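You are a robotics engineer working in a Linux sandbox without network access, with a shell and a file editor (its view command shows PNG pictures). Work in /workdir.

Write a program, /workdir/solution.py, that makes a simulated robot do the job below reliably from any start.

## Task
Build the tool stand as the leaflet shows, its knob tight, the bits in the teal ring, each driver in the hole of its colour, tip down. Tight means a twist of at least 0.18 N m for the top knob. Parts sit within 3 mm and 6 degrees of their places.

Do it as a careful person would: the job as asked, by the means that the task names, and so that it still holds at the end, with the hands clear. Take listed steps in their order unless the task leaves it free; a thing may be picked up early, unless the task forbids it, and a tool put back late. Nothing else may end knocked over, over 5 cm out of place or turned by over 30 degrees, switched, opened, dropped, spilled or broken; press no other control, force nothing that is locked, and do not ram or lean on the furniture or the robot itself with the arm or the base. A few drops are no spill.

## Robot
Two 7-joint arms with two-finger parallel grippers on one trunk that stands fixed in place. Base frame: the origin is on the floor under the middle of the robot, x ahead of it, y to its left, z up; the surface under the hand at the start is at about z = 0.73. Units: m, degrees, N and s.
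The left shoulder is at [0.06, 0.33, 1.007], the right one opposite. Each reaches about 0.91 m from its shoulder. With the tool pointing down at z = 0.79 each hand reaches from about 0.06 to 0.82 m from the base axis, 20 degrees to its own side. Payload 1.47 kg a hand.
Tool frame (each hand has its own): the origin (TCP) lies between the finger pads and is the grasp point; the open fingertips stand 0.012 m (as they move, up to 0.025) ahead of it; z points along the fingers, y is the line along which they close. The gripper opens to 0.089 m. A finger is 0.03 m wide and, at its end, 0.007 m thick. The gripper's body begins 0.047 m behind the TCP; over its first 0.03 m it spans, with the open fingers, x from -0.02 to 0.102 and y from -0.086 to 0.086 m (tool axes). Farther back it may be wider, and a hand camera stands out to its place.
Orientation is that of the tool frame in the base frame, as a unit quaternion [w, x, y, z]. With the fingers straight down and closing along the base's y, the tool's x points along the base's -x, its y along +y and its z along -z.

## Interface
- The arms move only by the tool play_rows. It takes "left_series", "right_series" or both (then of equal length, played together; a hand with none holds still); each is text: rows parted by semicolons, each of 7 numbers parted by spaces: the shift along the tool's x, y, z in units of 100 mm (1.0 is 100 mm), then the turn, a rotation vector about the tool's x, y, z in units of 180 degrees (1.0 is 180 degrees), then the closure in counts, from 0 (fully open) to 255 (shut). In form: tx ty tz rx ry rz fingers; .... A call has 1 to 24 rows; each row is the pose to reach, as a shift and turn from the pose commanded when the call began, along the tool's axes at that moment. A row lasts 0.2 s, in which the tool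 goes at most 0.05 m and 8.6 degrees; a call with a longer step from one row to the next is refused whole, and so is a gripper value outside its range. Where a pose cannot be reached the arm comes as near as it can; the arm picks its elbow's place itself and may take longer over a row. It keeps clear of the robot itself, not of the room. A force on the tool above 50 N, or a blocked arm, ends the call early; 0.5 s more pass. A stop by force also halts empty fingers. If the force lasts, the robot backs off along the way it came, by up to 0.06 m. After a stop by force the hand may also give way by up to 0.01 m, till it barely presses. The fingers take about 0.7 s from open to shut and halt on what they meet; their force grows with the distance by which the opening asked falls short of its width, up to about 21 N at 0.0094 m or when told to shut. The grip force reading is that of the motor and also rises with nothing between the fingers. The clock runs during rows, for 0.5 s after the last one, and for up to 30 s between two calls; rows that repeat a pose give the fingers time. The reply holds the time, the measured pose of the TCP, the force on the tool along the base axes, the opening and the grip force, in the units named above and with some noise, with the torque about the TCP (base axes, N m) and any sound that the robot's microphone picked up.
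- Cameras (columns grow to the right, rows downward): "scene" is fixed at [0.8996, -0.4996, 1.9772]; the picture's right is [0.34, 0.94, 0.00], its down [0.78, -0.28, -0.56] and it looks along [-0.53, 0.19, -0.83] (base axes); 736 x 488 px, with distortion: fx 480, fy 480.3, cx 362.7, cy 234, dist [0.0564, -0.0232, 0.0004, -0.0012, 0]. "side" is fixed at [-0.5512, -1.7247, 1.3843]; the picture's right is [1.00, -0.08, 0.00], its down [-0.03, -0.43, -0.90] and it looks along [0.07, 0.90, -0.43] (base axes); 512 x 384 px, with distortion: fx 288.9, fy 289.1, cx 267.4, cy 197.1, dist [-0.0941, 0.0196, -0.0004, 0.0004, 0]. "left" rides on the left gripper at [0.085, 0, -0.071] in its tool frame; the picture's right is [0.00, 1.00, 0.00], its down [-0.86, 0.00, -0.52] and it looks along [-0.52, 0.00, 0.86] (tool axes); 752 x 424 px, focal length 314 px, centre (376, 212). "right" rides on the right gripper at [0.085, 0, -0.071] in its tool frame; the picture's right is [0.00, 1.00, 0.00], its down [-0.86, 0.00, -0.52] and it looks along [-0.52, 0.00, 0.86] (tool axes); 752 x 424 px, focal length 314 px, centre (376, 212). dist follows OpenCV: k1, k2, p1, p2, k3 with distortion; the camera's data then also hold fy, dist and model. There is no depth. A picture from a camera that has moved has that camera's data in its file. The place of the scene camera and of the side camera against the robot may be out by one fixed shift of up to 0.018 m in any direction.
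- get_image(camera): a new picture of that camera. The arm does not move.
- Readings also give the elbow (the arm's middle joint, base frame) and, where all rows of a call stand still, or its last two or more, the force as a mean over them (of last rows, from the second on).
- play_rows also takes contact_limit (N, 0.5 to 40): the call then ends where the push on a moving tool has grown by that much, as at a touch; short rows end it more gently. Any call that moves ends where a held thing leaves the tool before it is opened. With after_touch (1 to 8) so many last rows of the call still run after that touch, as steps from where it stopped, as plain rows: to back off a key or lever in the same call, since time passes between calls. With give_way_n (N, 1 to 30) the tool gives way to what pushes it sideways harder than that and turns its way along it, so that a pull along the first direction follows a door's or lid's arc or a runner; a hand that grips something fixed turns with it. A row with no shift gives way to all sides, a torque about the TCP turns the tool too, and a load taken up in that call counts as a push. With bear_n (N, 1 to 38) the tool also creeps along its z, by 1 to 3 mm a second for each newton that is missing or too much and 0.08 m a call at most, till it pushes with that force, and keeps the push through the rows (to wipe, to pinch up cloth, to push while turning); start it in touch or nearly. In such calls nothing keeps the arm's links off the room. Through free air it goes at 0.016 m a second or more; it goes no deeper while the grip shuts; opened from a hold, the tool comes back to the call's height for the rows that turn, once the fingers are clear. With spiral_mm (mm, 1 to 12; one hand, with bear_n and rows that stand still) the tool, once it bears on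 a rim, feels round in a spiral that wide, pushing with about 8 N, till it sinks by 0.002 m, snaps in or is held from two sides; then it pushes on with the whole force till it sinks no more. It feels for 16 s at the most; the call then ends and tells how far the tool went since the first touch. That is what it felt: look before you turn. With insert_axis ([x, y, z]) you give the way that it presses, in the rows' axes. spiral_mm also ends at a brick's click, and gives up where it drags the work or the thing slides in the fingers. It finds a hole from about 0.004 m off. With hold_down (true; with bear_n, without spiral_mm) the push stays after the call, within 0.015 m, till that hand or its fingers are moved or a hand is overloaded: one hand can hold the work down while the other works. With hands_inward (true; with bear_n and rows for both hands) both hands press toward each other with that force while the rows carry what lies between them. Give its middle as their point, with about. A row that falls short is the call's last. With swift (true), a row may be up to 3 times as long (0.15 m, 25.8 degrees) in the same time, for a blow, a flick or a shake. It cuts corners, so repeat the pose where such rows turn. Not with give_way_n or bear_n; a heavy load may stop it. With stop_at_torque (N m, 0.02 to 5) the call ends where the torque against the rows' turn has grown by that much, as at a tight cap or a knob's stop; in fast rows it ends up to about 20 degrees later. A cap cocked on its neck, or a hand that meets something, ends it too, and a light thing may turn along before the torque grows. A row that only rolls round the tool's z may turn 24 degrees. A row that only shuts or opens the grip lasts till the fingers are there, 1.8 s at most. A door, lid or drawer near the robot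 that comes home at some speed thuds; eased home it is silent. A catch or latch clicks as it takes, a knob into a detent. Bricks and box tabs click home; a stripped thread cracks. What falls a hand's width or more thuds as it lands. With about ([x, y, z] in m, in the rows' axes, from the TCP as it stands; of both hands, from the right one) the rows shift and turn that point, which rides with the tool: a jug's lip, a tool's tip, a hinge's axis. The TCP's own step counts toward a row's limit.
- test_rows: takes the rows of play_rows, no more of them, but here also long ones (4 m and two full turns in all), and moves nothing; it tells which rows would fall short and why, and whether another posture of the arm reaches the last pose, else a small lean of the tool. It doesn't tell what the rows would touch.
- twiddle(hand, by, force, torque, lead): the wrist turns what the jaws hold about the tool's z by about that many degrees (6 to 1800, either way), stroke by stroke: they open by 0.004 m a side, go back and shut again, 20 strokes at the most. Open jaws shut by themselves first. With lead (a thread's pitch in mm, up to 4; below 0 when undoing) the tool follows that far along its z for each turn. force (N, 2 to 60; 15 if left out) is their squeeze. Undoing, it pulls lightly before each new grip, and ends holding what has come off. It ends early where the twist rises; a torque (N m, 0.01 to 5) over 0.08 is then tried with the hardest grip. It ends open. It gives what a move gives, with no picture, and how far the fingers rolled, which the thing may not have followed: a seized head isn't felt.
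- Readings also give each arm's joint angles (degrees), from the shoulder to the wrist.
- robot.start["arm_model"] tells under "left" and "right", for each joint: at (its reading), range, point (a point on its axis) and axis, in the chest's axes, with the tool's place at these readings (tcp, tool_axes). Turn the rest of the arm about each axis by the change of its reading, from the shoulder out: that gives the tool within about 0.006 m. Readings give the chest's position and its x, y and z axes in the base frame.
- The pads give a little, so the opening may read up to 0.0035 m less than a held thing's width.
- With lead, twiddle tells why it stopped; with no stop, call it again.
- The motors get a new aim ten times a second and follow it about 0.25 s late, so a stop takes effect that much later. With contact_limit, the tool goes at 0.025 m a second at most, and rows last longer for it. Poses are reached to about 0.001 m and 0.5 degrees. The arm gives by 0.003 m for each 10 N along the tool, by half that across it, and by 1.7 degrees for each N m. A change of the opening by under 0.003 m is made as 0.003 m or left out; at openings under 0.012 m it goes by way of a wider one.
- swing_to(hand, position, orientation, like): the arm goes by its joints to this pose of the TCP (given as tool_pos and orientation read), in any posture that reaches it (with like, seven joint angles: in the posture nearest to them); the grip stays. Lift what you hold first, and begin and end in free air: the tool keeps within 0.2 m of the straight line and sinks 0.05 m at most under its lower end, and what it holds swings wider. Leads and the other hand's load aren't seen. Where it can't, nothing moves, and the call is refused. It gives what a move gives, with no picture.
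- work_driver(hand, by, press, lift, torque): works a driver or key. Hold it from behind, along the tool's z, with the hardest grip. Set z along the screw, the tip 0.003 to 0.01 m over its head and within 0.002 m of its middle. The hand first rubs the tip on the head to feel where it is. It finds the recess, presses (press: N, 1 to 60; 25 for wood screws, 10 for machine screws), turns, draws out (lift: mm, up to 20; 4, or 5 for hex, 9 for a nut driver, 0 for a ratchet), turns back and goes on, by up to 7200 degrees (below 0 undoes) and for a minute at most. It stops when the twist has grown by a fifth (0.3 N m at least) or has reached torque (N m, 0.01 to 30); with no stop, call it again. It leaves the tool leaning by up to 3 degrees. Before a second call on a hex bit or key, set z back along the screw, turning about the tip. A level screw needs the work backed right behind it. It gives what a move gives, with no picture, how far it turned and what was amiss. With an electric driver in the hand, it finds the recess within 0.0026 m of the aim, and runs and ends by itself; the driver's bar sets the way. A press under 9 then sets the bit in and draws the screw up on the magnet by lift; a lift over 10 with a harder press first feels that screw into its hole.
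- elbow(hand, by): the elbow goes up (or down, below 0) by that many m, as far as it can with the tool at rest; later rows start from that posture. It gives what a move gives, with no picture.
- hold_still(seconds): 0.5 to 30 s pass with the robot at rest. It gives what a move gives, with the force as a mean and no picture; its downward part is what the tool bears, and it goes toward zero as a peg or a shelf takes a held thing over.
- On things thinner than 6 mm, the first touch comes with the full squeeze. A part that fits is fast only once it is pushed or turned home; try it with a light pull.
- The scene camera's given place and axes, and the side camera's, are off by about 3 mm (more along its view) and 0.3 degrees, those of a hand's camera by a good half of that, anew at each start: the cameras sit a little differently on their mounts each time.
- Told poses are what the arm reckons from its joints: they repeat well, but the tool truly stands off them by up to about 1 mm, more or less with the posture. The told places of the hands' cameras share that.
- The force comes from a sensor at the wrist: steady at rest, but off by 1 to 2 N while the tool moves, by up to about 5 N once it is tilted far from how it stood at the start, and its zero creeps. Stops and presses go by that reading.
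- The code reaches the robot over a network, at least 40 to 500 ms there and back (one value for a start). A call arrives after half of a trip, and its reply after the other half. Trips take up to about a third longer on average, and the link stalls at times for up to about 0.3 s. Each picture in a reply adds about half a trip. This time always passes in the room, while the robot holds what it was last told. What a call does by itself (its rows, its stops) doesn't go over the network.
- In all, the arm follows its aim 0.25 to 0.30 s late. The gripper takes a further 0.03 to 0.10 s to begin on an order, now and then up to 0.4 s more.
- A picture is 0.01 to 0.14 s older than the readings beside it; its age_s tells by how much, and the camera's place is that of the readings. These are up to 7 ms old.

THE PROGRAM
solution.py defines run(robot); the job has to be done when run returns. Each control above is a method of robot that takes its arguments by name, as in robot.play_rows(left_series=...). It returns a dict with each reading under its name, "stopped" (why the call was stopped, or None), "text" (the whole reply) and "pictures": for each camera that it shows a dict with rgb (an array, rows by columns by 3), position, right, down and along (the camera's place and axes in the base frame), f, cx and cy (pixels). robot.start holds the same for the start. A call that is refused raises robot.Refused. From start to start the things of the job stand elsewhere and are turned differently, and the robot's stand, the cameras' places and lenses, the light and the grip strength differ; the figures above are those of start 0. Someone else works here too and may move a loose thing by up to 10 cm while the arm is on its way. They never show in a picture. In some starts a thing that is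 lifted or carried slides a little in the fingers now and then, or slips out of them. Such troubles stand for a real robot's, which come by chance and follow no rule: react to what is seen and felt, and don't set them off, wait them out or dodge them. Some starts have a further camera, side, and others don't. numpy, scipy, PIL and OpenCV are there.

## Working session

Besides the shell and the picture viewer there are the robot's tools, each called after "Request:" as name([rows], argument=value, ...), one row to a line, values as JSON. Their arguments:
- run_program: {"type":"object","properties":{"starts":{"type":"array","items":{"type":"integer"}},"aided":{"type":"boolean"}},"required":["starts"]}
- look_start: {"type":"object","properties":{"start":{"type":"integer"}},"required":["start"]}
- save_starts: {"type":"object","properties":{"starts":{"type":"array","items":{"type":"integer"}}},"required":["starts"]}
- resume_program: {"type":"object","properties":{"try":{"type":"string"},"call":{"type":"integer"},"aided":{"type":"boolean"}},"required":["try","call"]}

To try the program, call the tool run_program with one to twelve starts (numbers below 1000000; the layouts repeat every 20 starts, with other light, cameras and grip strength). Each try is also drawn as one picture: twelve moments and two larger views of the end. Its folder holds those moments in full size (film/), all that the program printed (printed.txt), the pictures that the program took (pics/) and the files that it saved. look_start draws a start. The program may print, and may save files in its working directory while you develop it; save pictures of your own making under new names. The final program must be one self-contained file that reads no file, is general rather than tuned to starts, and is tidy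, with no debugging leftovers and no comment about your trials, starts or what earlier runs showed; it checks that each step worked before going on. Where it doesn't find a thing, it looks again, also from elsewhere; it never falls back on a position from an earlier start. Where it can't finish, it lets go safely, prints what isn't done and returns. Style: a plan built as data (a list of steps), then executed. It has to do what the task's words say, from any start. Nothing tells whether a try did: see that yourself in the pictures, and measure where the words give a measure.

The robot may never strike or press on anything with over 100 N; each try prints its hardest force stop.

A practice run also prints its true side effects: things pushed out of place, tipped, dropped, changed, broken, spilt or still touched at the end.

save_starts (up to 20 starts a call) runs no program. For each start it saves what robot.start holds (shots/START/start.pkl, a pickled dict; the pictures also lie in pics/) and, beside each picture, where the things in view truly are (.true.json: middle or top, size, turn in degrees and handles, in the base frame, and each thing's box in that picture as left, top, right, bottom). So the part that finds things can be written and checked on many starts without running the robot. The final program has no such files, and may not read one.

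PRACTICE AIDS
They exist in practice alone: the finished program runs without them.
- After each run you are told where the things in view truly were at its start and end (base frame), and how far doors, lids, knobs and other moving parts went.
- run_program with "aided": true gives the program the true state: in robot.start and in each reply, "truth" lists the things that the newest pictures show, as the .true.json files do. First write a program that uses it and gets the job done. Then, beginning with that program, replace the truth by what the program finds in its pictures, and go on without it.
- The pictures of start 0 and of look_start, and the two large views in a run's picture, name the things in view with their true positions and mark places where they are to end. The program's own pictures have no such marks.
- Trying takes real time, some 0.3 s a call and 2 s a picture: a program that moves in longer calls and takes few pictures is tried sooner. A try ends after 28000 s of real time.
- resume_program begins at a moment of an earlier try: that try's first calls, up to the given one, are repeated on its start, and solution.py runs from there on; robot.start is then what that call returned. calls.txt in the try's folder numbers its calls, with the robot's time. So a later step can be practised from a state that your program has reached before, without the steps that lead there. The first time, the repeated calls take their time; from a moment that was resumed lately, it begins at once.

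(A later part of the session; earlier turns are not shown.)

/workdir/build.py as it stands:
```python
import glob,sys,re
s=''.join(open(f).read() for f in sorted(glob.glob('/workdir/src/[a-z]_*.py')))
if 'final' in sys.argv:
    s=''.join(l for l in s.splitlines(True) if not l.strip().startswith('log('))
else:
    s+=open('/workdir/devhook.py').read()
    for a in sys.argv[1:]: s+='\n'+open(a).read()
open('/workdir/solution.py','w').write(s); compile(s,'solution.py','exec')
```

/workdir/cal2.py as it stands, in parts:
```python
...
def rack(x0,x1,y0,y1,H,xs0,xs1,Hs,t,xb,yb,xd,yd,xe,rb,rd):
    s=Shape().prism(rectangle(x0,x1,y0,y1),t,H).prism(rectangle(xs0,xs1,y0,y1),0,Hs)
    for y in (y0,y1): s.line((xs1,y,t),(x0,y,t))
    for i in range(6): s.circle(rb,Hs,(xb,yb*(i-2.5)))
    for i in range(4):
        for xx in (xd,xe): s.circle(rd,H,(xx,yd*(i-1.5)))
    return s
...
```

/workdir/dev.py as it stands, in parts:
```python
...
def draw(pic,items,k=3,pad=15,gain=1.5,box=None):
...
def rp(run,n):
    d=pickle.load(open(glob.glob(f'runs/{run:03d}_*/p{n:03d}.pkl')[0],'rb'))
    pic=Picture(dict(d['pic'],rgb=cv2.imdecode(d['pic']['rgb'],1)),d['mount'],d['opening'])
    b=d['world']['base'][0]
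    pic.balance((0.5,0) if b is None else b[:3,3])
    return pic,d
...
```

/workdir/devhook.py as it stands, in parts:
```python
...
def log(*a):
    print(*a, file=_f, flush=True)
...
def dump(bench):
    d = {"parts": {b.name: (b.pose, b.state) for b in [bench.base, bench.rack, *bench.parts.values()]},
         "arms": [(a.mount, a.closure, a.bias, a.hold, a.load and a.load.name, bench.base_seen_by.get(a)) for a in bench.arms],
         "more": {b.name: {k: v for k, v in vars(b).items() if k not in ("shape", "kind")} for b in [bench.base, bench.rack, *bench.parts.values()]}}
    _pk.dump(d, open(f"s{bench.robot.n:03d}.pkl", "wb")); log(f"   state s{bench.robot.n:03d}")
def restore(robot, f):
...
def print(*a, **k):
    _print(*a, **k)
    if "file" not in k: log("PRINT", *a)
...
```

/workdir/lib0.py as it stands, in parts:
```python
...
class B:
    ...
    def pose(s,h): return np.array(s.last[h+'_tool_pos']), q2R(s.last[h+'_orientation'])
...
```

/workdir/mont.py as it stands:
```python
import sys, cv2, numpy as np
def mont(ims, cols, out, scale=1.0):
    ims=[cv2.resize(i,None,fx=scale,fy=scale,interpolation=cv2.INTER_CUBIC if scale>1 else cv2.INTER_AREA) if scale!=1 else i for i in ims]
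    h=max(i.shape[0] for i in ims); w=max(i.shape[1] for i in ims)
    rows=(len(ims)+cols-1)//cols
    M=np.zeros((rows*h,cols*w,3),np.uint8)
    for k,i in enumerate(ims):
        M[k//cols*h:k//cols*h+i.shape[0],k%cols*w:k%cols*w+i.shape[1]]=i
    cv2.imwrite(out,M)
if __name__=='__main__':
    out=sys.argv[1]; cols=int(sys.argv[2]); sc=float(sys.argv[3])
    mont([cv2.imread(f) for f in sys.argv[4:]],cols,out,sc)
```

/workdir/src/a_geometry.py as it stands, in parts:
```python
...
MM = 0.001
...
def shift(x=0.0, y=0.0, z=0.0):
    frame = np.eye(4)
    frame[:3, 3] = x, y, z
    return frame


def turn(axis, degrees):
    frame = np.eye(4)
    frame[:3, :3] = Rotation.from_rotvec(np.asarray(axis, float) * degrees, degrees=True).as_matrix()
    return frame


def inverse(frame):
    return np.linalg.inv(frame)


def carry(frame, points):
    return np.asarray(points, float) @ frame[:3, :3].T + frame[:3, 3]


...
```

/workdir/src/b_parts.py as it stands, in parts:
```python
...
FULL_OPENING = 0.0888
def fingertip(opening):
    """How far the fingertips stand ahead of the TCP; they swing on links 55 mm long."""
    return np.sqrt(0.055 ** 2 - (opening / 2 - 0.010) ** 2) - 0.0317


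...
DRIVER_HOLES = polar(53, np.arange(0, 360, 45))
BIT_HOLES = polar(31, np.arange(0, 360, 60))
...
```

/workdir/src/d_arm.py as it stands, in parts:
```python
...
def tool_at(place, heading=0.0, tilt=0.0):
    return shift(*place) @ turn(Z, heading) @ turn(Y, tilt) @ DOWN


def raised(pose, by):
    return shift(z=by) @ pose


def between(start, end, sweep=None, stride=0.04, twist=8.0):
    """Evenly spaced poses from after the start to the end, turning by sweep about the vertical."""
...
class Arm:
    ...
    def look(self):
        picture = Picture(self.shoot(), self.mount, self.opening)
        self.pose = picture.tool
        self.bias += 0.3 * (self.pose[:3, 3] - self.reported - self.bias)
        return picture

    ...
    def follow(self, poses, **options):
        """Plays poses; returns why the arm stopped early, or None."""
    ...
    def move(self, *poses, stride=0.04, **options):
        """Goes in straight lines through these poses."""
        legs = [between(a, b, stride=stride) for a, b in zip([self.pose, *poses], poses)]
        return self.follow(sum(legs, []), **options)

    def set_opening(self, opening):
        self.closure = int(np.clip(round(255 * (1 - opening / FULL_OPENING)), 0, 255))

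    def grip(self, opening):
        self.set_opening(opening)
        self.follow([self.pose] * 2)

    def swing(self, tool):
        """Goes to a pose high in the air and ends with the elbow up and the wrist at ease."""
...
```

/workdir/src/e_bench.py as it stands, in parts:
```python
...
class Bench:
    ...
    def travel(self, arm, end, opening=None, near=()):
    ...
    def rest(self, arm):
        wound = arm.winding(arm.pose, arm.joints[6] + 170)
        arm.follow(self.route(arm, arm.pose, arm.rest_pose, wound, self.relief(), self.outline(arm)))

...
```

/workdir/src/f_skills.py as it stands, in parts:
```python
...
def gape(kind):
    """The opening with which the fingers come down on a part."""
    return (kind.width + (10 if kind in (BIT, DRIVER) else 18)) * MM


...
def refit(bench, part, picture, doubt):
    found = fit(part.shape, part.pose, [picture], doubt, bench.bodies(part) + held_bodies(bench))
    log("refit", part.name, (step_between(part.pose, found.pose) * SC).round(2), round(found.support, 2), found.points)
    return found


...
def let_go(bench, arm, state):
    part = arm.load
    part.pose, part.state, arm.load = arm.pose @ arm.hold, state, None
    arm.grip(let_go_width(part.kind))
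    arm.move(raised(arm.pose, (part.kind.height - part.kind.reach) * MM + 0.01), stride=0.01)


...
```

Request:
resume_program(try="006_start0", call=100, aided=true)

```text
start 0: the program ran to its end; ended at 337 s after 32 calls; force stops 0; side effects: none; picture: runs/008_start0/film.png
truly, at the start (base frame, m): well disc middle [0.466, 0.246, 0.744], turned -86.0 degrees; spacer tube middle [0.497, -0.026, 0.745], turned 8.0 degrees; colour disc middle [0.635, 0.202, 0.741], turned -88.0 degrees; bit ring middle [0.423, -0.256, 0.741], turned -2.0 degrees; precision driver middle [0.664, -0.177, 0.795], turned -90.0 degrees; precision driver middle [0.626, -0.213, 0.795], turned -90.0 degrees; precision driver middle [0.664, -0.249, 0.795], turned -90.0 degrees; precision driver middle [0.626, -0.141, 0.795], turned -90.0 degrees; precision driver middle [0.626, -0.249, 0.795], turned -90.0 degrees; precision driver middle [0.664, -0.213, 0.795], turned -90.0 degrees; precision driver middle [0.626, -0.177, 0.795], turned -90.0 degrees; precision driver middle [0.664, -0.141, 0.795], turned -90.0 degrees; spare bit middle [0.548, -0.132, 0.748], turned -90.0 degrees; spare bit middle [0.548, -0.157, 0.748], turned -90.0 degrees; spare bit middle [0.548, -0.182, 0.748], turned -90.0 degrees; spare bit middle [0.548, -0.207, 0.748], turned -90.0 degrees
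truly, at the end (base frame, m): well disc middle [0.59, 0.01, 0.762], turned -90.0 degrees; colour disc middle [0.59, 0.01, 0.817], turned -90.0 degrees; bit ring middle [0.59, 0.01, 0.839], turned -90.0 degrees; precision driver middle [0.664, -0.177, 0.795], turned -90.0 degrees; precision driver middle [0.626, -0.213, 0.795], turned -90.0 degrees; precision driver middle [0.664, -0.249, 0.795], turned -90.0 degrees; precision driver middle [0.626, -0.141, 0.795], turned -90.0 degrees; precision driver middle [0.626, -0.249, 0.795], turned -90.0 degrees; precision driver middle [0.664, -0.213, 0.795], turned -90.0 degrees; precision driver middle [0.626, -0.177, 0.795], turned -90.0 degrees; precision driver middle [0.664, -0.141, 0.795], turned -90.0 degrees; spare bit middle [0.548, -0.157, 0.748], turned -90.0 degrees; top knob middle [0.59, 0.01, 0.861], turned 35.0 degrees; stand foot middle [0.59, 0.01, 0.794], turned -90.0 degrees; stand leaflet middle [0.837, -0.055, 0.863], turned -92.0 degrees; glued phone middle [0.43, 0.415, 0.735], turned -88.0 degrees
```

```bash
cd /workdir && cut -c1-600 runs/008_start0/log.txt
```

```text
   #1 t164 play24 l [0.3347, 0.3745, 1.0264] o0.04 F[-0.1, 0.2, -0.1] J[35, -49, -30, 141, -24, 84, -87] 
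   #2 t165 play4 l [0.2997, 0.419, 1.0412] o0.04 F[0.1, 0.0, 0.0] J[37, -60, -34, 140, -29, 95, -110] 
   #3 t167 swin1 l [0.3005, 0.4195, 1.0394] o0.04 F[-0.1, 0.2, -0.2] J[-10, -45, -7, 142, -5, 83, -139] 
   #4 t169 swin1 r [0.2997, -0.4197, 1.04] o0.089 F[0.0, 0.1, 0.1] J[-10, -45, -7, 142, -5, 83, -139] 
options [(np.float64(0.5), 'right', 0, 0, 0), (np.float64(0.5), 'right', 0, 0, 10), (np.float64(0.5), 'right', 0, 0, 350)]
   #6 t173 play16 r [0.4315, -0.0984, 0.8064] o0.0442 F[-0.2, 0.1, 0.3] J[17, 10, 15, 135, -4, 35, -145] 
   #7 pic right
refit knob [ 0.19 -0.64  0.01  0.    0.    0.  ] 0.14 99
the knob is not where it was
   #8 t176 play7 r [0.4005, -0.1, 0.9405] o0.089 F[-0.5, 0.2, 0.1] J[16, -4, 16, 125, 5, 66, -157] 
   #9 pic right
options [(np.float64(2.0), 'right', 0, 0, 0), (np.float64(2.0), 'right', 0, 0, 10), (np.float64(2.0), 'right', 0, 0, 350)]
   #11 t180 play8 r [0.5082, -0.1388, 0.8037] o0.0435 F[0.1, -0.2, 0.4] J[13, 18, 10, 124, -5, 39, -153] 
   #12 pic right
refit knob [ 0.7  -0.58  0.01  0.01 -0.   -0.  ] 0.72 99
   #13 t181 play1 r [0.5092, -0.1382, 0.78] o0.0435 F[-0.1, 0.1, 0.0] J[13, 21, 10, 124, -6, 35, -152] 
   #14 t183 play5 r [0.5079, -0.1396, 0.7625] o0.0435 F[-0.2, 0.0, 0.2] J[13, 23, 10, 125, -7, 33, -152] 
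   #15 t184 play2 r [0.5084, -0.139, 0.7623] o0.0262 F[-0.4, -0.3, 0.1] J[13, 23, 10, 124, -7, 33, -152] 
gripped 0.0262 [-0.4 -0.3  0.1]
   #16 t185 play2 r [0.5084, -0.1392, 0.7774] o0.0262 F[-0.1, 0.0, -0.9] J[13, 21, 10, 124, -7, 35, -152] 
   #17 pic right
hold knob [ 0.49  0.09 -0.64  0.01  0.42 -0.  ] 0.7 85
   #18 t188 play9 r [0.5892, 0.01, 0.9065] o0.0262 F[0.1, 0.1, -0.6] J[22, 35, 14, 80, -9, 66, -142] 
   #19 pic right
hold knob [ 0.16  0.04 -0.32  0.04  0.26 -0.  ] 0.75 85
refit teal ring [-0.04 -0.11 -0.27 -0.   -0.01  0.63] 0.81 211
   #20 t188 play1 r [0.589, 0.0096, 0.8952] o0.0262 F[-0.3, 0.1, -0.7] J[23, 35, 14, 81, -9, 64, -142] 
   #21 t191 play13 r [0.5893, 0.0105, 0.8896] o0.0262 F[-0.1, 0.0, 0.6] J[23, 35, 14, 82, -10, 63, -142] stopped in row 9 (right hand): the force on the tool changed by as much as was asked; the commanded pose now lies on the row's line, as far along as the tool got stopped in row 9 (right hand): the force on the tool changed by as much as was asked; the commanded pose now lies on the row's line, as far along as the tool got
lower stopped in row 9 (right hand): the force on the tool changed by as much as was asked; the commanded pose now lies on the row's line, as far along as the tool got [0.4  0.45 5.89] [-0.1  0.   0.6] [ 0.03 -0.02  0.01]
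   #22 pic right
   #23 t255 twid1 r [0.5901, 0.0106, 0.8857] o0.0406 F[0.0, -0.1, 0.2] J[48, 37, -21, 81, 14, 64, 155]  fingers rolled: 1210.0 strokes: 7
TW [1.31 0.57 1.95] [ 0.01 -0.01  0.  ]
   #24 pic right
   #25 t322 twid1 r [0.5896, 0.0106, 0.8835] o0.0406 F[-0.1, 0.0, 0.3] J[38, 36, -7, 81, 4, 64, 99] the twist at the wrist rose to the torque asked for fingers rolled: 860.0 strokes: 7 stopped: the twist at the wrist rose to the torque asked for
TW [ 0.76  0.57 -0.21] [ 0.   -0.01  0.01]
   #26 pic right
   #27 t333 twid1 r [0.5898, 0.0103, 0.8834] o0.04 F[-0.1, 0.0, 0.3] J[38, 36, -8, 81, 4, 64, 101] the twist at the wrist rose to the torque asked for fingers rolled: 1.0 strokes: 2 stopped: the twist at the wrist rose to the torque asked for
TW [ 0.95  0.35 -0.33] [0.01 0.   0.  ]
   #28 pic right
   #29 t335 play2 r [0.5898, 0.0103, 0.8834] o0.0352 F[0.1, 0.0, 0.3] J[38, 36, -8, 81, 4, 64, 101] 
   #30 t336 play3 r [0.5896, 0.0104, 0.9059] o0.0352 F[0.0, 0.1, 0.2] J[38, 35, -8, 79, 4, 67, 101] 
   #31 pic right
   #32 t337 play1 r [0.5895, 0.0105, 0.9055] o0.0352 F[-0.1, 0.1, 0.2] J[38, 35, -8, 79, 4, 67, 101] 
   state s032
real 150 cpu 3
```

```bash
cd /workdir && tail -3 runs/008_start0/calls.txt; head -3 runs/008_start0/calls.txt; cat runs/008_start0/printed.txt | head; cat > t1.py <<'E'
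from dev import *
ims=[]
for n in (12,17,19,22,24,31):
    pic,d=rp(8,n); ims.append(draw(pic,[],k=3,gain=1.3,box=(276,130,476,330)))
cv2.imwrite('v/a.png',np.vstack([np.hstack(ims[i:i+3]) for i in (0,3)]))
print([t for t in d['truth'] if 'knob' in str(t)])
E
python3 t1.py
```

```text
130 335.9 s play_rows
131 335.9 s get_image
132 336.8 s play_rows
1 1.5 s play_rows
2 1.6 s get_image
3 3.2 s play_rows
[{'name': 'top knob', 'centre': [0.59, 0.01, 0.861], 'size': [0.03, 0.03, 0.022], 'yaw': 35.0, 'tilt': 0, 'foot_top_z': [0.85, 0.872]}]
```

View /workdir/v/a.png

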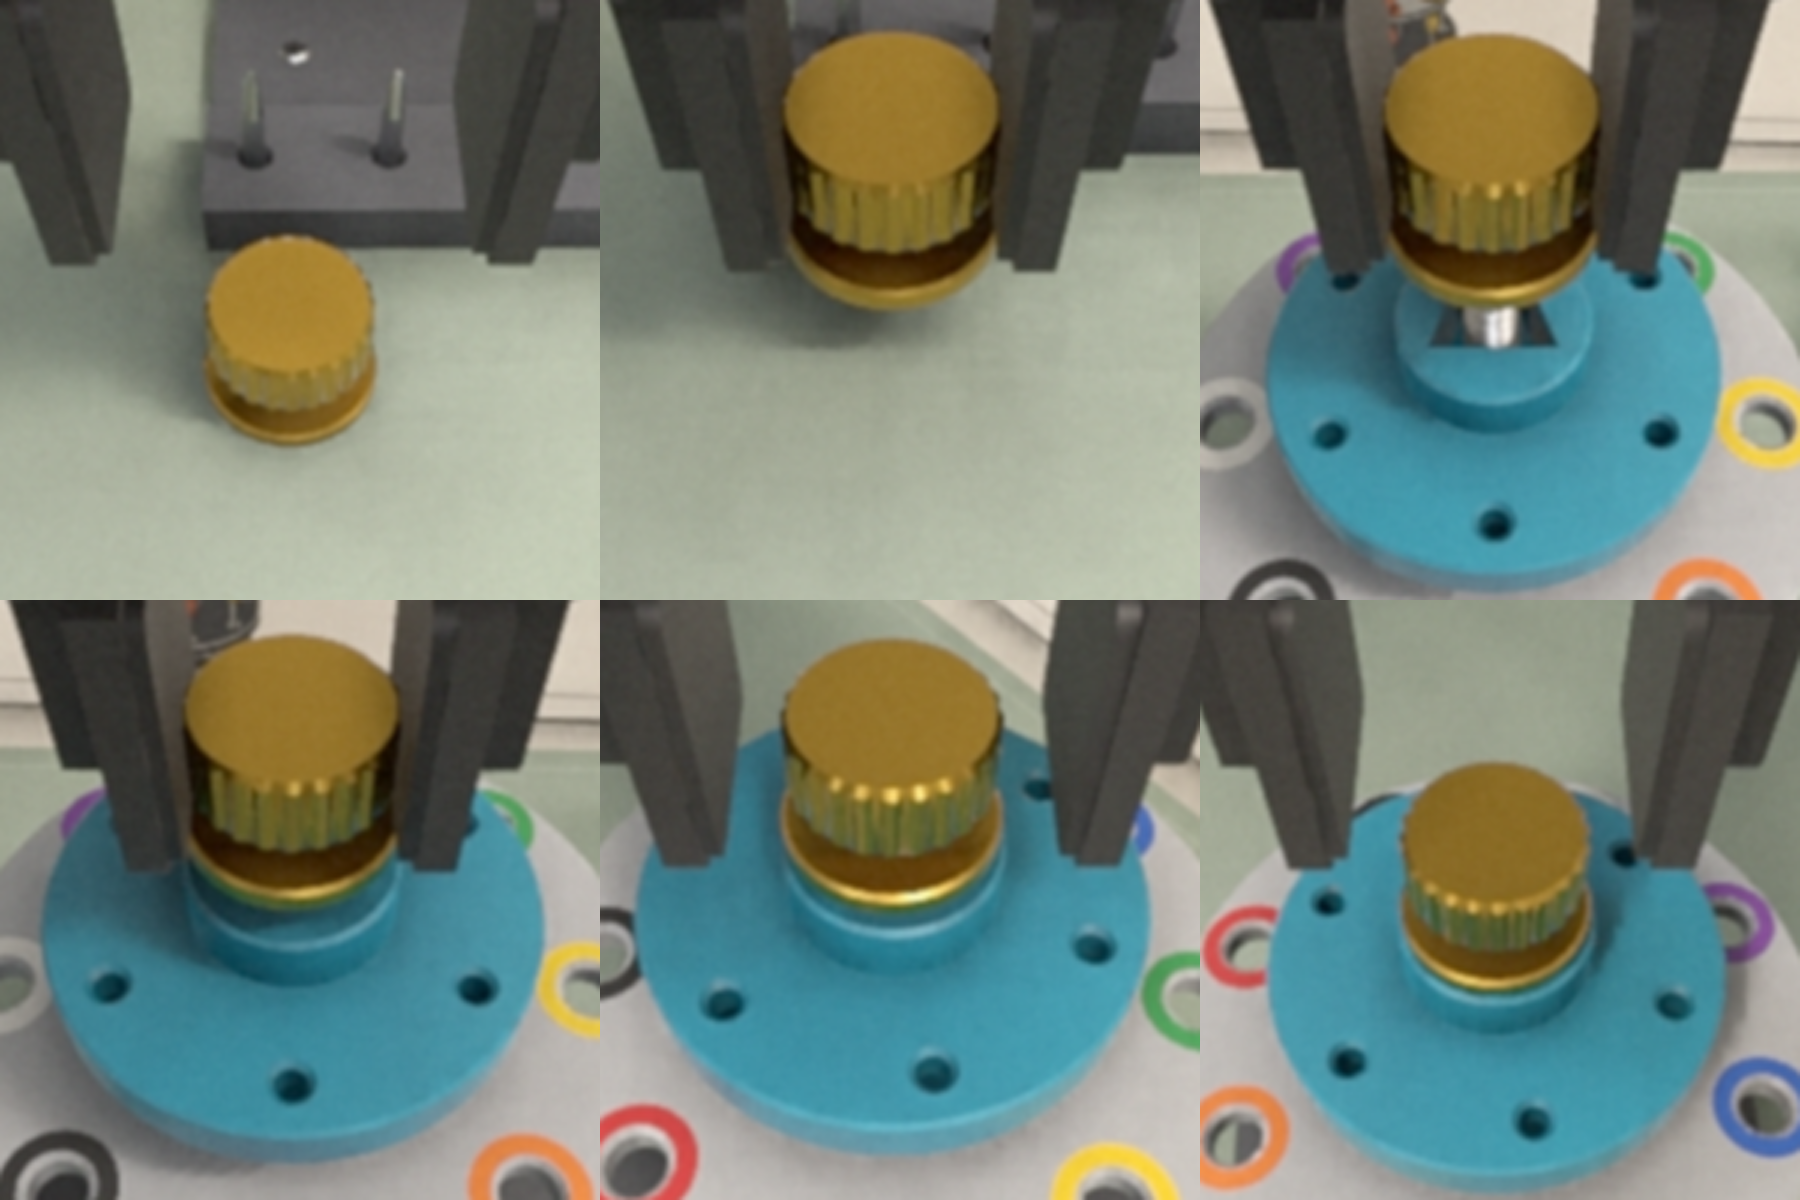

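```bash
cd /workdir && cat > x2.py <<'E'
def _run(robot):
    bench = restore(robot, '008_start0/s032.pkl')
    L, R = bench.arms
    bench.rest(R); R.swing(R.rest_pose)
    def side_view(target):
        cam = np.eye(4)
        T = tool_at((0, 0, 0), -90, -35)
        eye = (T @ L.mount)
        T[:3, 3] = target - eye[:3, 3] - 0.17 * eye[:3, 2]
        return T
    def get(name, off, reach, lift):
        part = bench.parts[name]; kind = part.kind
        on = tool_at((0, 0, reach * MM), 0, 0) @ shift(-off * MM, 0, -fingertip(kind.width * MM))
        bench.travel(R, raised(part.pose @ on, (kind.height - reach) * MM + 0.02), gape(kind) + 0.006, near=[part])
        pic = bench.look(R)
        found = refit(bench, bench.rack, pic, (2, 2, 0.5, 0.05, 0.05, 0.3))
        part.pose = found.pose @ inverse(bench.rack.pose) @ part.pose
        R.move(part.pose @ on, stride=4 * MM, contact_limit=6)
        R.grip(0); bench.look(R)
        part.state, R.load = 'held', part
        R.hold = inverse(on)
        R.move(raised(R.pose, lift), stride=0.01); bench.look(R)
        return part
    def show(h):
        bench.travel(R, tool_at((0.42, -0.08, 1.0), 0, 0)); bench.look(R)
        T = side_view(carry(R.pose @ R.hold, (0, 0, h)))
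        L.set_opening(FULL_OPENING); L.move(T); bench.look(L)
        R.move(tool_at((0.42, -0.08, 1.0), 60, 0)); bench.look(R); bench.look(L)
        L.move(L.rest_pose)
    def put(part, host, place, depth, about, top):
        host = bench.parts[host]
        seated = lambda: host.pose @ shift(*np.array(place) * MM) @ turn(Z, about) @ inverse(R.hold)
        bench.travel(R, raised(seated(), depth * MM + 0.006))
        pic = bench.look(R)
        host.pose = refit(bench, host, pic, (1.5, 1.5, 1, 0.1, 0.1, 2)).pose
        poses = between(R.pose, raised(seated(), -top * MM), stride=(1 if depth < 20 else 2.5) * MM)
        for k in range(0, len(poses), 3):
            stop = R.follow(poses[k:k + 3], contact_limit=6)
            log('DOWN', (R.pose[:3, 3] - seated()[:3, 3]) / MM, R.force)
            if stop or R.force[2] > 5: break
        bench.look(R)
        let_go(bench, R, 'placed'); bench.look(R)
    p = get('bit 6', -5, 13, 0.02); show(0.01)
    put(p, 'teal ring', (*BIT_HOLES[3], 2), 8, 0, 4)
    p = get('bit 5', 9, 13, 0.02)
    put(p, 'teal ring', (*BIT_HOLES[0], 2), 8, 0, 4)
    p = get('driver 1', 0, 107, 0.056); show(0.06)
    put(p, 'colour disc', (*DRIVER_HOLES[0], -55), 61, 0, 6)
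    R.follow([R.pose]); dump(bench)
E
python3 build.py x2.py
```

```text
(no output)
```

Request:
resume_program(try="008_start0", call=132, aided=true)

```text
start 0: the program ran to its end; ended at 404 s after 48 calls; force stops 0; side effects: none; picture: runs/009_start0/film.png
truly, at the start (base frame, m): well disc middle [0.466, 0.246, 0.744], turned -86.0 degrees; spacer tube middle [0.497, -0.026, 0.745], turned 8.0 degrees; colour disc middle [0.635, 0.202, 0.741], turned -88.0 degrees; bit ring middle [0.423, -0.256, 0.741], turned -2.0 degrees; precision driver middle [0.664, -0.177, 0.795], turned -90.0 degrees; precision driver middle [0.626, -0.213, 0.795], turned -90.0 degrees; precision driver middle [0.664, -0.249, 0.795], turned -90.0 degrees; precision driver middle [0.626, -0.141, 0.795], turned -90.0 degrees; precision driver middle [0.626, -0.249, 0.795], turned -90.0 degrees; precision driver middle [0.664, -0.213, 0.795], turned -90.0 degrees; precision driver middle [0.626, -0.177, 0.795], turned -90.0 degrees; precision driver middle [0.664, -0.141, 0.795], turned -90.0 degrees; spare bit middle [0.548, -0.132, 0.748], turned -90.0 degrees; spare bit middle [0.548, -0.157, 0.748], turned -90.0 degrees; spare bit middle [0.548, -0.182, 0.748], turned -90.0 degrees; spare bit middle [0.548, -0.207, 0.748], turned -90.0 degrees
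truly, at the end (base frame, m): well disc middle [0.59, 0.01, 0.762], turned -90.0 degrees; colour disc middle [0.59, 0.01, 0.817], turned -90.0 degrees; bit ring middle [0.59, 0.01, 0.839], turned -90.0 degrees; precision driver middle [0.664, -0.177, 0.795], turned -90.0 degrees; precision driver middle [0.626, -0.213, 0.795], turned -90.0 degrees; precision driver middle [0.664, -0.249, 0.795], turned -90.0 degrees; precision driver middle [0.626, -0.141, 0.795], turned -90.0 degrees; precision driver middle [0.626, -0.249, 0.795], turned -90.0 degrees; precision driver middle [0.664, -0.213, 0.795], turned -90.0 degrees; precision driver middle [0.626, -0.177, 0.795], turned -90.0 degrees; precision driver middle [0.664, -0.141, 0.795], turned -90.0 degrees; spare bit middle [0.559, 0.01, 0.846], turned -91.0 degrees; spare bit middle [0.548, -0.157, 0.748], turned -112.0 degrees; spare bit middle [0.548, -0.182, 0.748], turned -90.0 degrees; spare bit middle [0.548, -0.207, 0.748], turned -90.0 degrees; spare bit middle [0.548, -0.232, 0.748], turned -90.0 degrees
n.py", line 1222, in run
    _run(_Rec(robot))
    ~~~~^^^^^^^^^^^^^
  File "solution.py", line 1273, in _run
    p = get('driver 1', 0, 107, 0.056); show(0.06)
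  File "solution.py", line 1240, in get
    bench.travel(R, raised(part.pose @ on, (kind.height - reach) * MM + 0.02), gape(kind) + 0.006, near=[part])
    ~~~~~~~~~~~~^^^^^^^^^^^^^^^^^^^^^^^^^^^^^^^^^^^^^^^^^^^^^^^^^^^^^^^^^^^^^^^^^^^^^^^^^^^^^^^^^^^^^^^^^^^^^^^
  File "solution.py", line 792, in travel
    raise Mishap(f"the {arm.side} arm stopped on its way: {stop}")
<run_path>.Mishap: the right arm stopped on its way: out of reach
```

```bash
cd /workdir && cut -c1-150 runs/009_start0/log.txt
```

```text
   #1 t342 play24 r [0.3439, -0.356, 1.0229] o0.0352 F[0.0, 0.0, 0.4] J[29, -44, -25, 140, -17, 81, -83] 
   #2 t344 play5 r [0.3007, -0.4192, 1.0389] o0.0352 F[0.0, 0.1, 0.3] J[31, -57, -32, 140, -26, 92, -113] 
   #3 t346 swin1 r [0.2998, -0.4194, 1.0404] o0.0352 F[-0.1, 0.1, 0.3] J[-10, -45, -7, 142, -5, 83, -140] 
   #4 t350 play17 r [0.5442, -0.1309, 0.8037] o0.0198 F[-0.1, -0.1, 0.3] J[14, 23, 9, 116, -5, 42, -154] 
   #5 pic right
refit rack [ 0.15 -1.43 -0.23  0.02  0.01  0.03] 0.97 296
   #6 t353 play9 r [0.5437, -0.1328, 0.7784] o0.0198 F[-0.2, -0.2, 0.6] J[14, 26, 9, 116, -6, 38, -154] stopped in row 9 (right hand): the force on th
   #7 t354 play2 r [0.5431, -0.1319, 0.7787] o0.0029 F[0.0, 0.2, 0.4] J[14, 26, 9, 117, -6, 38, -154] 
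   #8 pic right
   #9 t355 play3 r [0.5433, -0.1322, 0.7989] o0.0029 F[-0.1, 0.1, 0.3] J[13, 24, 9, 116, -5, 41, -155] 
   #10 pic right
   #11 t358 play10 r [0.4206, -0.0784, 0.9996] o0.0029 F[0.1, -0.1, 0.0] J[18, -7, 16, 119, 2, 68, -147] 
   #12 pic right
   #13 t364 play19 l [0.4202, -0.0161, 1.0343] o0.089 F[0.4, 0.2, 0.0] J[150, -104, -51, 122, -84, 96, -175]  left hand out of reach, approached as fa
   #14 pic left
   #15 t366 play8 r [0.4199, -0.0794, 0.999] o0.0029 F[-0.2, 0.3, 0.4] J[124, -39, -72, 117, -37, 80, -175] 
   #16 pic right
   #17 pic left
   #18 t371 play18 l [0.3003, 0.4187, 1.0409] o0.089 F[0.3, 0.1, 0.1] J[82, -91, -37, 134, -48, 127, -75] 
   #19 t374 play13 r [0.5541, 0.0102, 0.8805] o0.0029 F[-0.3, 0.0, 0.0] J[171, -47, -119, 89, -43, 70, -121] 
   #20 pic right
refit teal ring [ 0.26  0.29 -0.08  0.01 -0.   -0.39] 0.83 101
   #21 t376 play3 r [0.5546, 0.0101, 0.8767] o0.0029 F[-0.1, 0.1, 0.4] J[171, -47, -119, 89, -43, 70, -121] 
DOWN [ 0.06 -0.34 10.72] [-0.1  0.1  0.4]
   #22 t377 play3 r [0.5542, 0.0103, 0.8766] o0.0029 F[-0.2, 0.6, 2.5] J[170, -47, -119, 89, -43, 70, -121] 
DOWN [-0.34 -0.14 10.62] [-0.2  0.6  2.5]
   #23 t378 play3 r [0.5547, 0.0104, 0.8762] o0.0029 F[0.5, 0.5, 1.0] J[171, -47, -119, 90, -44, 70, -120] stopped in row 3 (right hand): the force on
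DOWN [ 0.16 -0.04 10.22] [0.5 0.5 1. ]
   #24 pic right
   #25 t380 play2 r [0.5535, 0.0102, 0.876] o0.0128 F[-0.1, 0.1, 0.3] J[171, -47, -119, 89, -44, 70, -121] 
   #26 t381 play3 r [0.5538, 0.0097, 0.9037] o0.0128 F[-0.1, 0.0, 0.3] J[170, -46, -117, 87, -42, 73, -122] 
   #27 pic right
   #28 t384 play9 r [0.5564, -0.1551, 0.8036] o0.0198 F[-0.4, 0.0, 0.3] J[145, -44, -118, 111, -47, 56, -130] 
   #29 pic right
refit rack [ 0.02 -1.5   0.26  0.01  0.    0.01] 0.95 246
   #30 t386 play9 r [0.5575, -0.1566, 0.769] o0.0198 F[-0.1, 0.1, 0.4] J[147, -47, -122, 111, -51, 53, -128] 
   #31 t388 play2 r [0.5577, -0.1566, 0.7692] o0.0045 F[0.0, -0.2, 0.3] J[147, -47, -122, 112, -52, 52, -128] 
   #32 pic right
   #33 t389 play3 r [0.5578, -0.1566, 0.7894] o0.0 F[0.0, 0.1, 0.3] J[146, -45, -120, 112, -49, 54, -129] stopped in row 3 (right hand): the held thin
   #34 pic right
   #35 t392 play10 r [0.6306, 0.0103, 0.8799] o0.0 F[-0.2, 0.1, 0.3] J[175, -74, -94, 63, -74, 94, -122] 
   #36 pic right
refit teal ring [-0.14 -0.03  0.03 -0.    0.02  0.02] 0.7 197
   #37 t393 play3 r [0.6306, 0.0101, 0.8765] o0.0 F[-0.2, 0.2, 0.4] J[175, -75, -94, 63, -74, 94, -122] 
DOWN [-0.   -0.1  10.42] [-0.2  0.2  0.4]
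   #38 t395 play3 r [0.6306, 0.0102, 0.8749] o0.0 F[-0.1, 0.2, 0.4] J[175, -75, -94, 64, -75, 93, -122] 
DOWN [-0.   -0.    8.82] [-0.1  0.2  0.4]
   #39 t396 play3 r [0.6298, 0.0106, 0.8721] o0.0 F[-0.2, 0.1, 0.4] J[174, -75, -94, 64, -75, 93, -122] 
DOWN [-0.8   0.4   6.02] [-0.2  0.1  0.4]
   #40 t397 play3 r [0.6311, 0.0103, 0.869] o0.0 F[-0.2, 0.2, 0.5] J[175, -75, -94, 64, -75, 93, -122] 
DOWN [0.5  0.1  2.92] [-0.2  0.2  0.5]
   #41 t398 play3 r [0.6311, 0.0104, 0.8654] o0.0 F[-0.2, 0.0, 0.4] J[174, -76, -94, 65, -75, 92, -122] 
DOWN [ 0.5   0.2  -0.68] [-0.2  0.   0.4]
   #42 t399 play3 r [0.63, 0.01, 0.8634] o0.0 F[-0.4, -0.4, 1.5] J[174, -76, -94, 65, -75, 92, -121] 
DOWN [-0.6  -0.2  -2.68] [-0.4 -0.4  1.5]
   #43 t400 play1 r [0.6307, 0.0109, 0.8635] o0.0 F[-0.2, -0.4, 3.8] J[174, -75, -94, 65, -75, 92, -122] 
DOWN [ 0.1   0.7  -2.58] [-0.2 -0.4  3.8]
   #44 pic right
   #45 t402 play2 r [0.6311, 0.0109, 0.8645] o0.0131 F[0.0, -0.2, 5.0] J[174, -75, -94, 65, -75, 92, -122] 
   #46 t403 play3 r [0.6308, 0.01, 0.8893] o0.0128 F[-0.1, 0.1, 0.3] J[175, -73, -94, 63, -74, 94, -122] 
   #47 pic right
   #48 t404 play11 r [0.631, 0.0098, 0.8995] o0.0282 F[-0.1, 0.0, 0.3] J[175, -73, -93, 62, -74, 95, -123]  right hand out of reach, approached as far
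Traceback (most recent call last):
  File "solution.py", line 1222, in run
    _run(_Rec(robot))
    ~~~~^^^^^^^^^^^^^
  File "solution.py", line 1273, in _run
    p = get('driver 1', 0, 107, 0.056); show(0.06)
  File "solution.py", line 1240, in get
    bench.travel(R, raised(part.pose @ on, (kind.height - reach) * MM + 0.02), gape(kind) + 0.006, near=[part])
    ~~~~~~~~~~~~^^^^^^^^^^^^^^^^^^^^^^^^^^^^^^^^^^^^^^^^^^^^^^^^^^^^^^^^^^^^^^^^^^^^^^^^^^^^^^^^^^^^^^^^^^^^^^^
  File "solution.py", line 792, in travel
    raise Mishap(f"the {arm.side} arm stopped on its way: {stop}")
<run_path>.Mishap: the right arm stopped on its way: out of reach

PRINT n.py", line 1222, in run
    _run(_Rec(robot))
    ~~~~^^^^^^^^^^^^^
  File "solution.py", line 1273, in _run
    p = get('driver 1', 0, 107, 0.056); show(0.06)
  File "solution.py", line 1240, in get
    bench.travel(R, raised(part.pose @ on, (kind.height - reach) * MM + 0.02), gape(kind) + 0.006, near=[part])
    ~~~~~~~~~~~~^^^^^^^^^^^^^^^^^^^^^^^^^^^^^^^^^^^^^^^^^^^^^^^^^^^^^^^^^^^^^^^^^^^^^^^^^^^^^^^^^^^^^^^^^^^^^^^
  File "solution.py", line 792, in travel
    raise Mishap(f"the {arm.side} arm stopped on its way: {stop}")
<run_path>.Mishap: the right arm stopped on its way: out of reach

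real 76 cpu 2
```

```bash
cd /workdir && cat > t1.py <<'E'
from dev import *
ims=[]
for n in (5,8,10,12,20,24,27,29,32,34,36,47):
    pic,d=rp(9,n); ims.append(draw(pic,[],k=3,gain=1.5,box=(301,130,451,290)))
    print(n,[(t['centre'],t['yaw'],t['tilt']) for t in d['truth'] if 'spare' in str(t)][:2])
cv2.imwrite('v/a.png',np.vstack([np.hstack(ims[i:i+4]) for i in (0,4,8)]))
cv2.imwrite('v/b.png',np.hstack([draw(rp(9,n)[0],[],k=3,gain=1.5,box=(251,80,501,340)) for n in (14,17)]))
E
python3 t1.py; grep "#33" runs/009_start0/log.txt
```

```text
5 [([0.548, -0.132, 0.748], -90.0, 0), ([0.548, -0.157, 0.748], -90.0, 0)]
8 [([0.548, -0.132, 0.748], -90.0, 1), ([0.548, -0.157, 0.748], -90.0, 0)]
10 [([0.548, -0.133, 0.768], -90.0, 1), ([0.548, -0.157, 0.748], -90.0, 0)]
12 [([0.425, -0.079, 0.969], -91.0, 1), ([0.548, -0.157, 0.748], -90.0, 0)]
20 [([0.559, 0.01, 0.85], -90.0, 1), ([0.548, -0.157, 0.748], -90.0, 0)]
24 [([0.559, 0.01, 0.846], -91.0, 2), ([0.548, -0.157, 0.748], -90.0, 0)]
27 [([0.559, 0.01, 0.846], -91.0, 0), ([0.548, -0.157, 0.748], -90.0, 0)]
29 [([0.559, 0.01, 0.846], -91.0, 0), ([0.548, -0.157, 0.748], -90.0, 0)]
32 [([0.559, 0.01, 0.846], -91.0, 0), ([0.548, -0.157, 0.748], -90.0, 0)]
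34 [([0.559, 0.01, 0.846], -91.0, 0), ([0.548, -0.157, 0.748], -112.0, 0)]
36 [([0.559, 0.01, 0.846], -91.0, 0), ([0.548, -0.157, 0.748], -112.0, 0)]
47 [([0.559, 0.01, 0.846], -91.0, 0), ([0.548, -0.157, 0.748], -112.0, 0)]
   #33 t389 play3 r [0.5578, -0.1566, 0.7894] o0.0 F[0.0, 0.1, 0.3] J[146, -45, -120, 112, -49, 54, -129] stopped in row 3 (right hand): the held thing left the tool; the commanded pose is now the measured one stopped in row 3 (right hand): the held thing left the tool; the commanded pose is now the measured one
```

View /workdir/v/a.png

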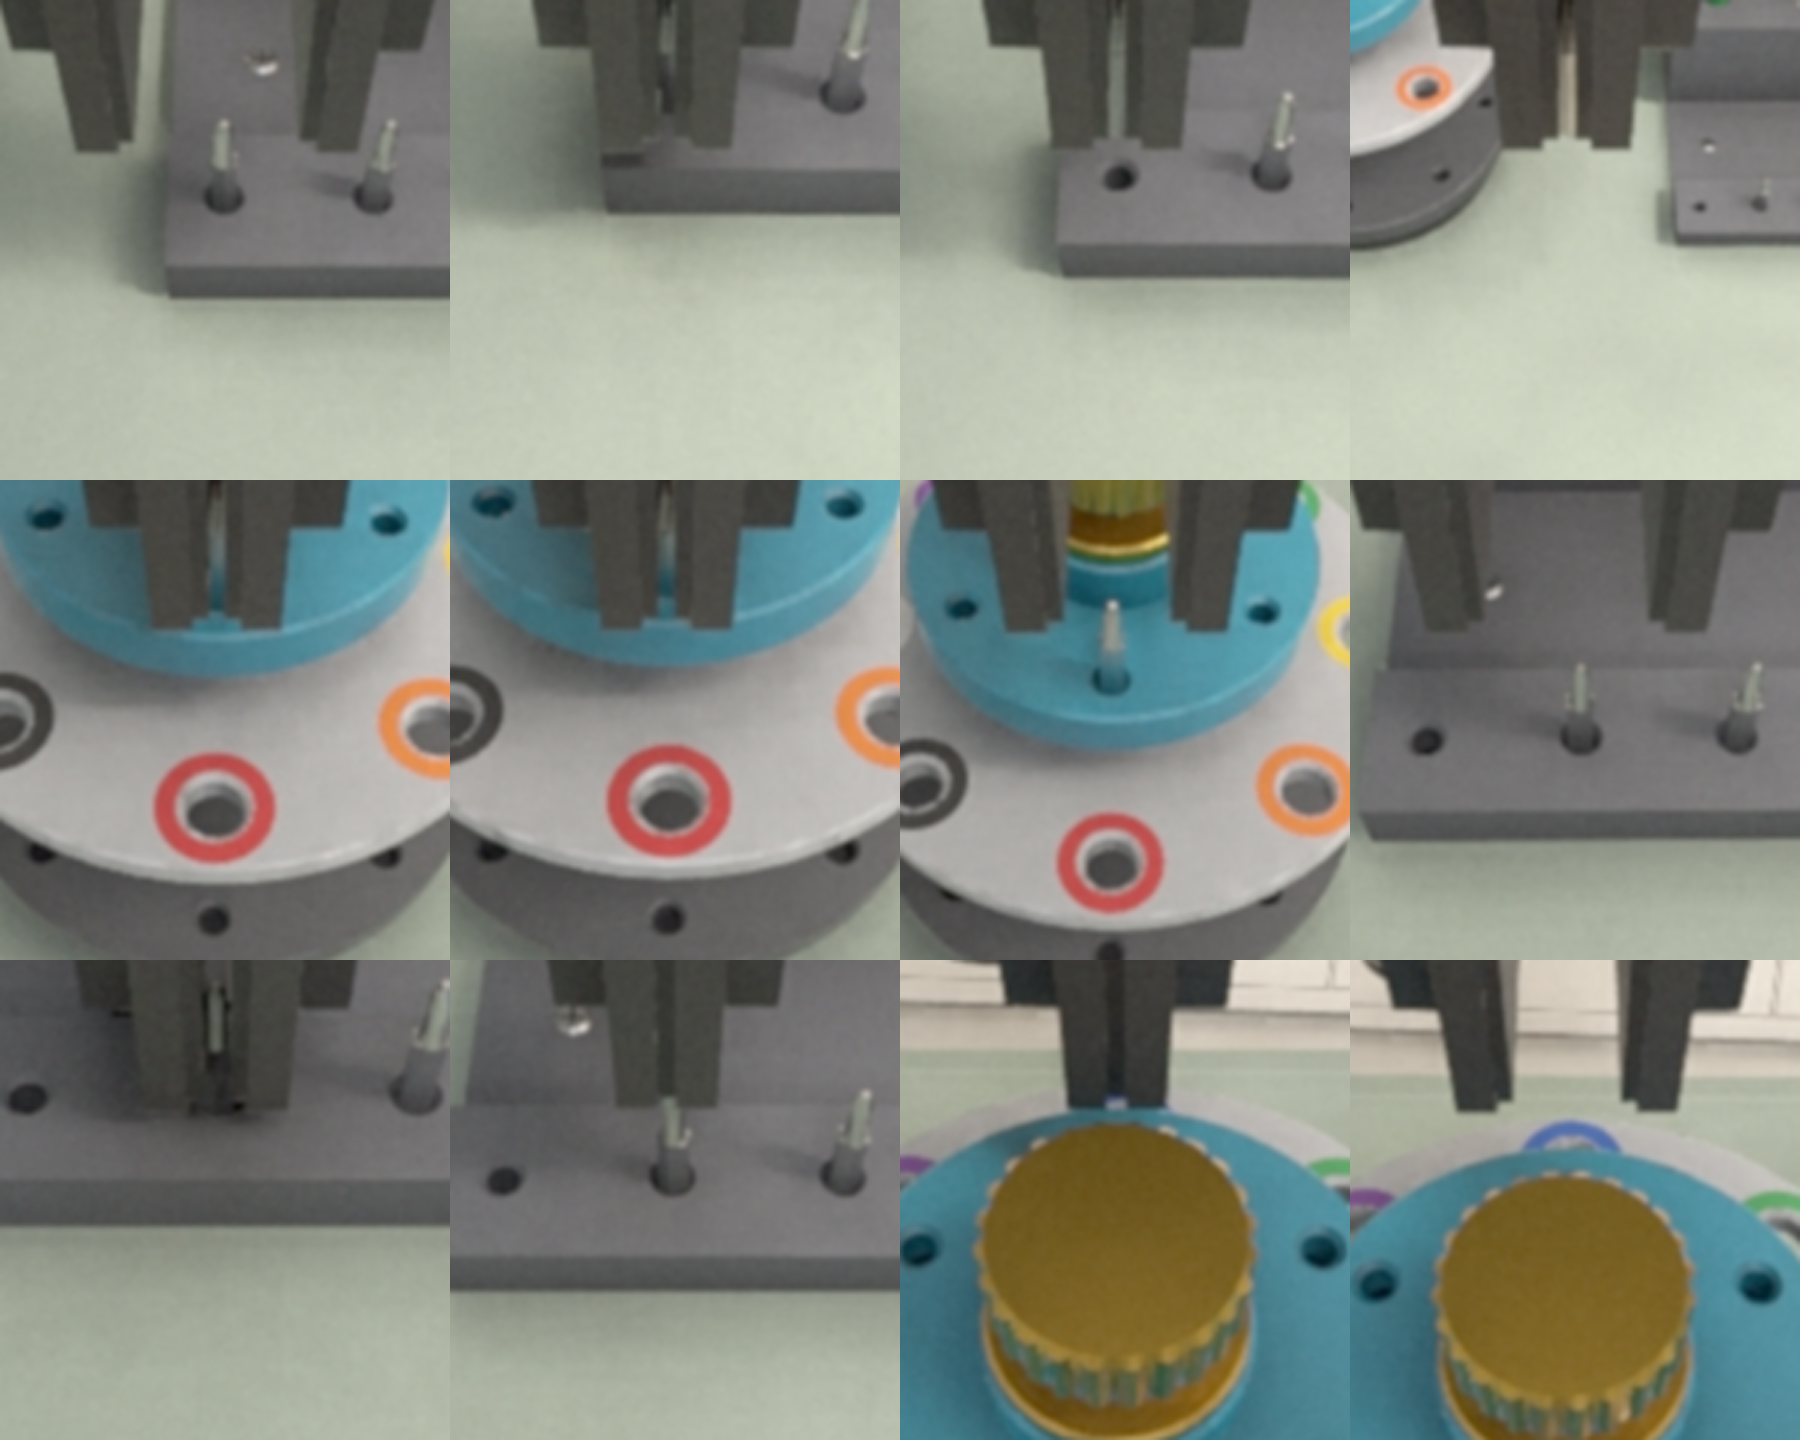

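View /workdir/v/b.png

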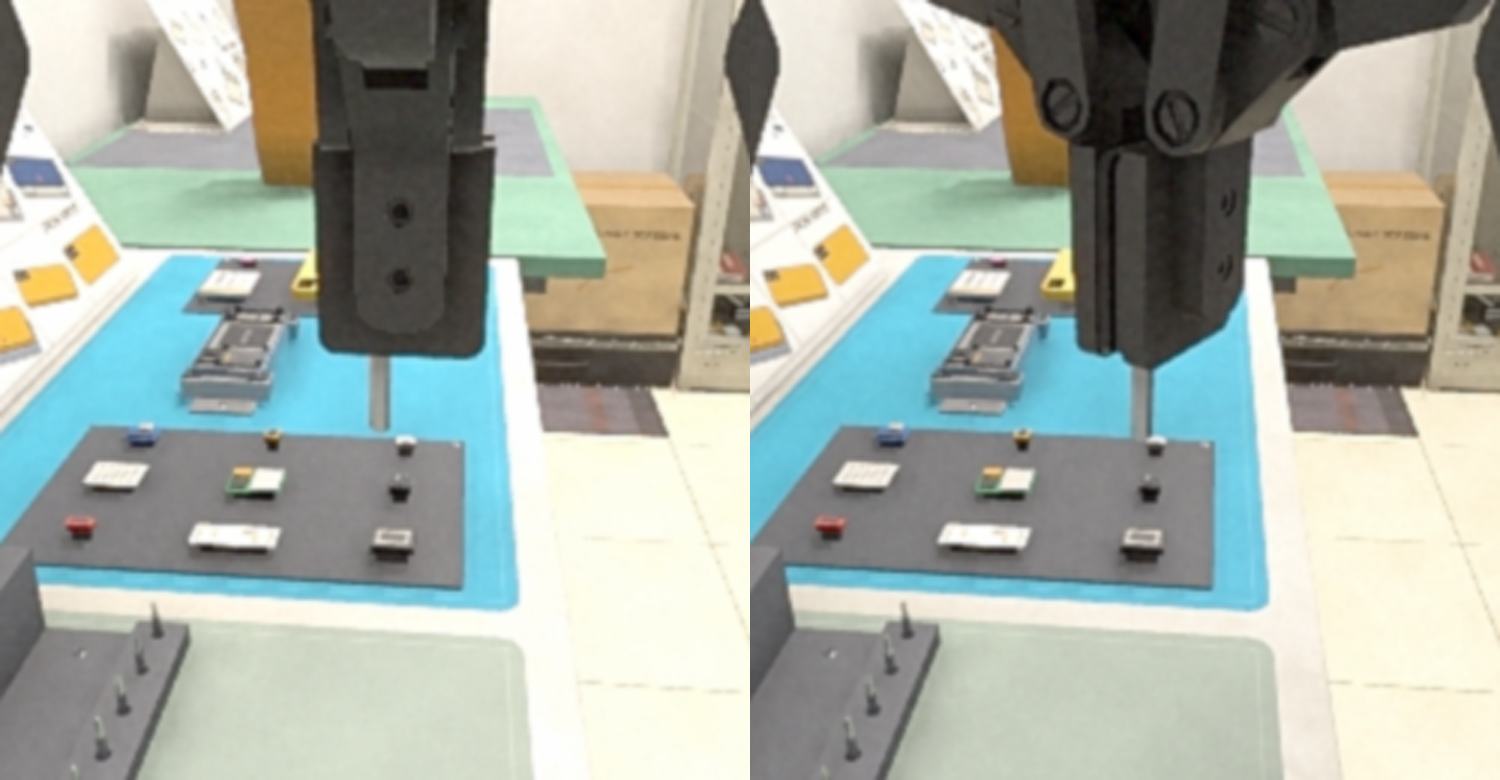

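```bash
cd /workdir && cat > x3.py <<'E'
def _run(robot):
    bench = restore(robot, '008_start0/s032.pkl')
    L, R = bench.arms
    bench.rest(R); R.swing(R.rest_pose)
    def bits():
        t = robot.last.get('truth') or []
        return [(x['centre'], x['yaw'], x['tilt']) for x in t if 'spare' in x['name']]
    def get(name, off, reach, about):
        part = bench.parts[name]; kind = part.kind
        on = tool_at((0, 0, reach * MM), about, 0) @ shift(-off * MM, 0, -fingertip(kind.width * MM))
        bench.travel(R, raised(part.pose @ on, (kind.height - reach) * MM + 0.012), 0.013, near=[part])
        pic = bench.look(R)
        found = refit(bench, bench.rack, pic, (2, 2, 0.5, 0.05, 0.05, 0.3))
        pose = found.pose @ inverse(bench.rack.pose) @ part.pose
        R.move(pose @ on, stride=4 * MM, contact_limit=6)
        R.grip(0); log('GRIP', name, off, reach, about, R.opening, robot.last['right_finger_force'])
        low = R.pose.copy()
        for k in range(3):
            R.move(raised(R.pose, 0.004), stride=0.002); log('UP', R.opening, R.force, robot.last['right_finger_force'])
        rep = robot.get_image(camera='right')
        log([(x['centre'], x['yaw'], x['tilt']) for x in rep['truth'] if 'spare' in x['name'] and abs(x['centre'][1] - pose[1, 3]) < 0.01])
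        if R.opening > 0.001: R.move(low, stride=0.002, contact_limit=5)
        R.grip(0.013)
        R.move(raised(R.pose, 0.025))
    get('bit 5', 9, 13, 0)
    get('bit 6', 0, 13, 0)
    get('bit 4', 0, 13, -30)
    get('bit 3', -6, 13, -30)
    get('bit 6', 9, 13, -30)
    get('bit 4', -6, 13, -60)
    get('bit 3', 12, 13, -45)
E
python3 build.py x3.py
```

```text
(no output)
```

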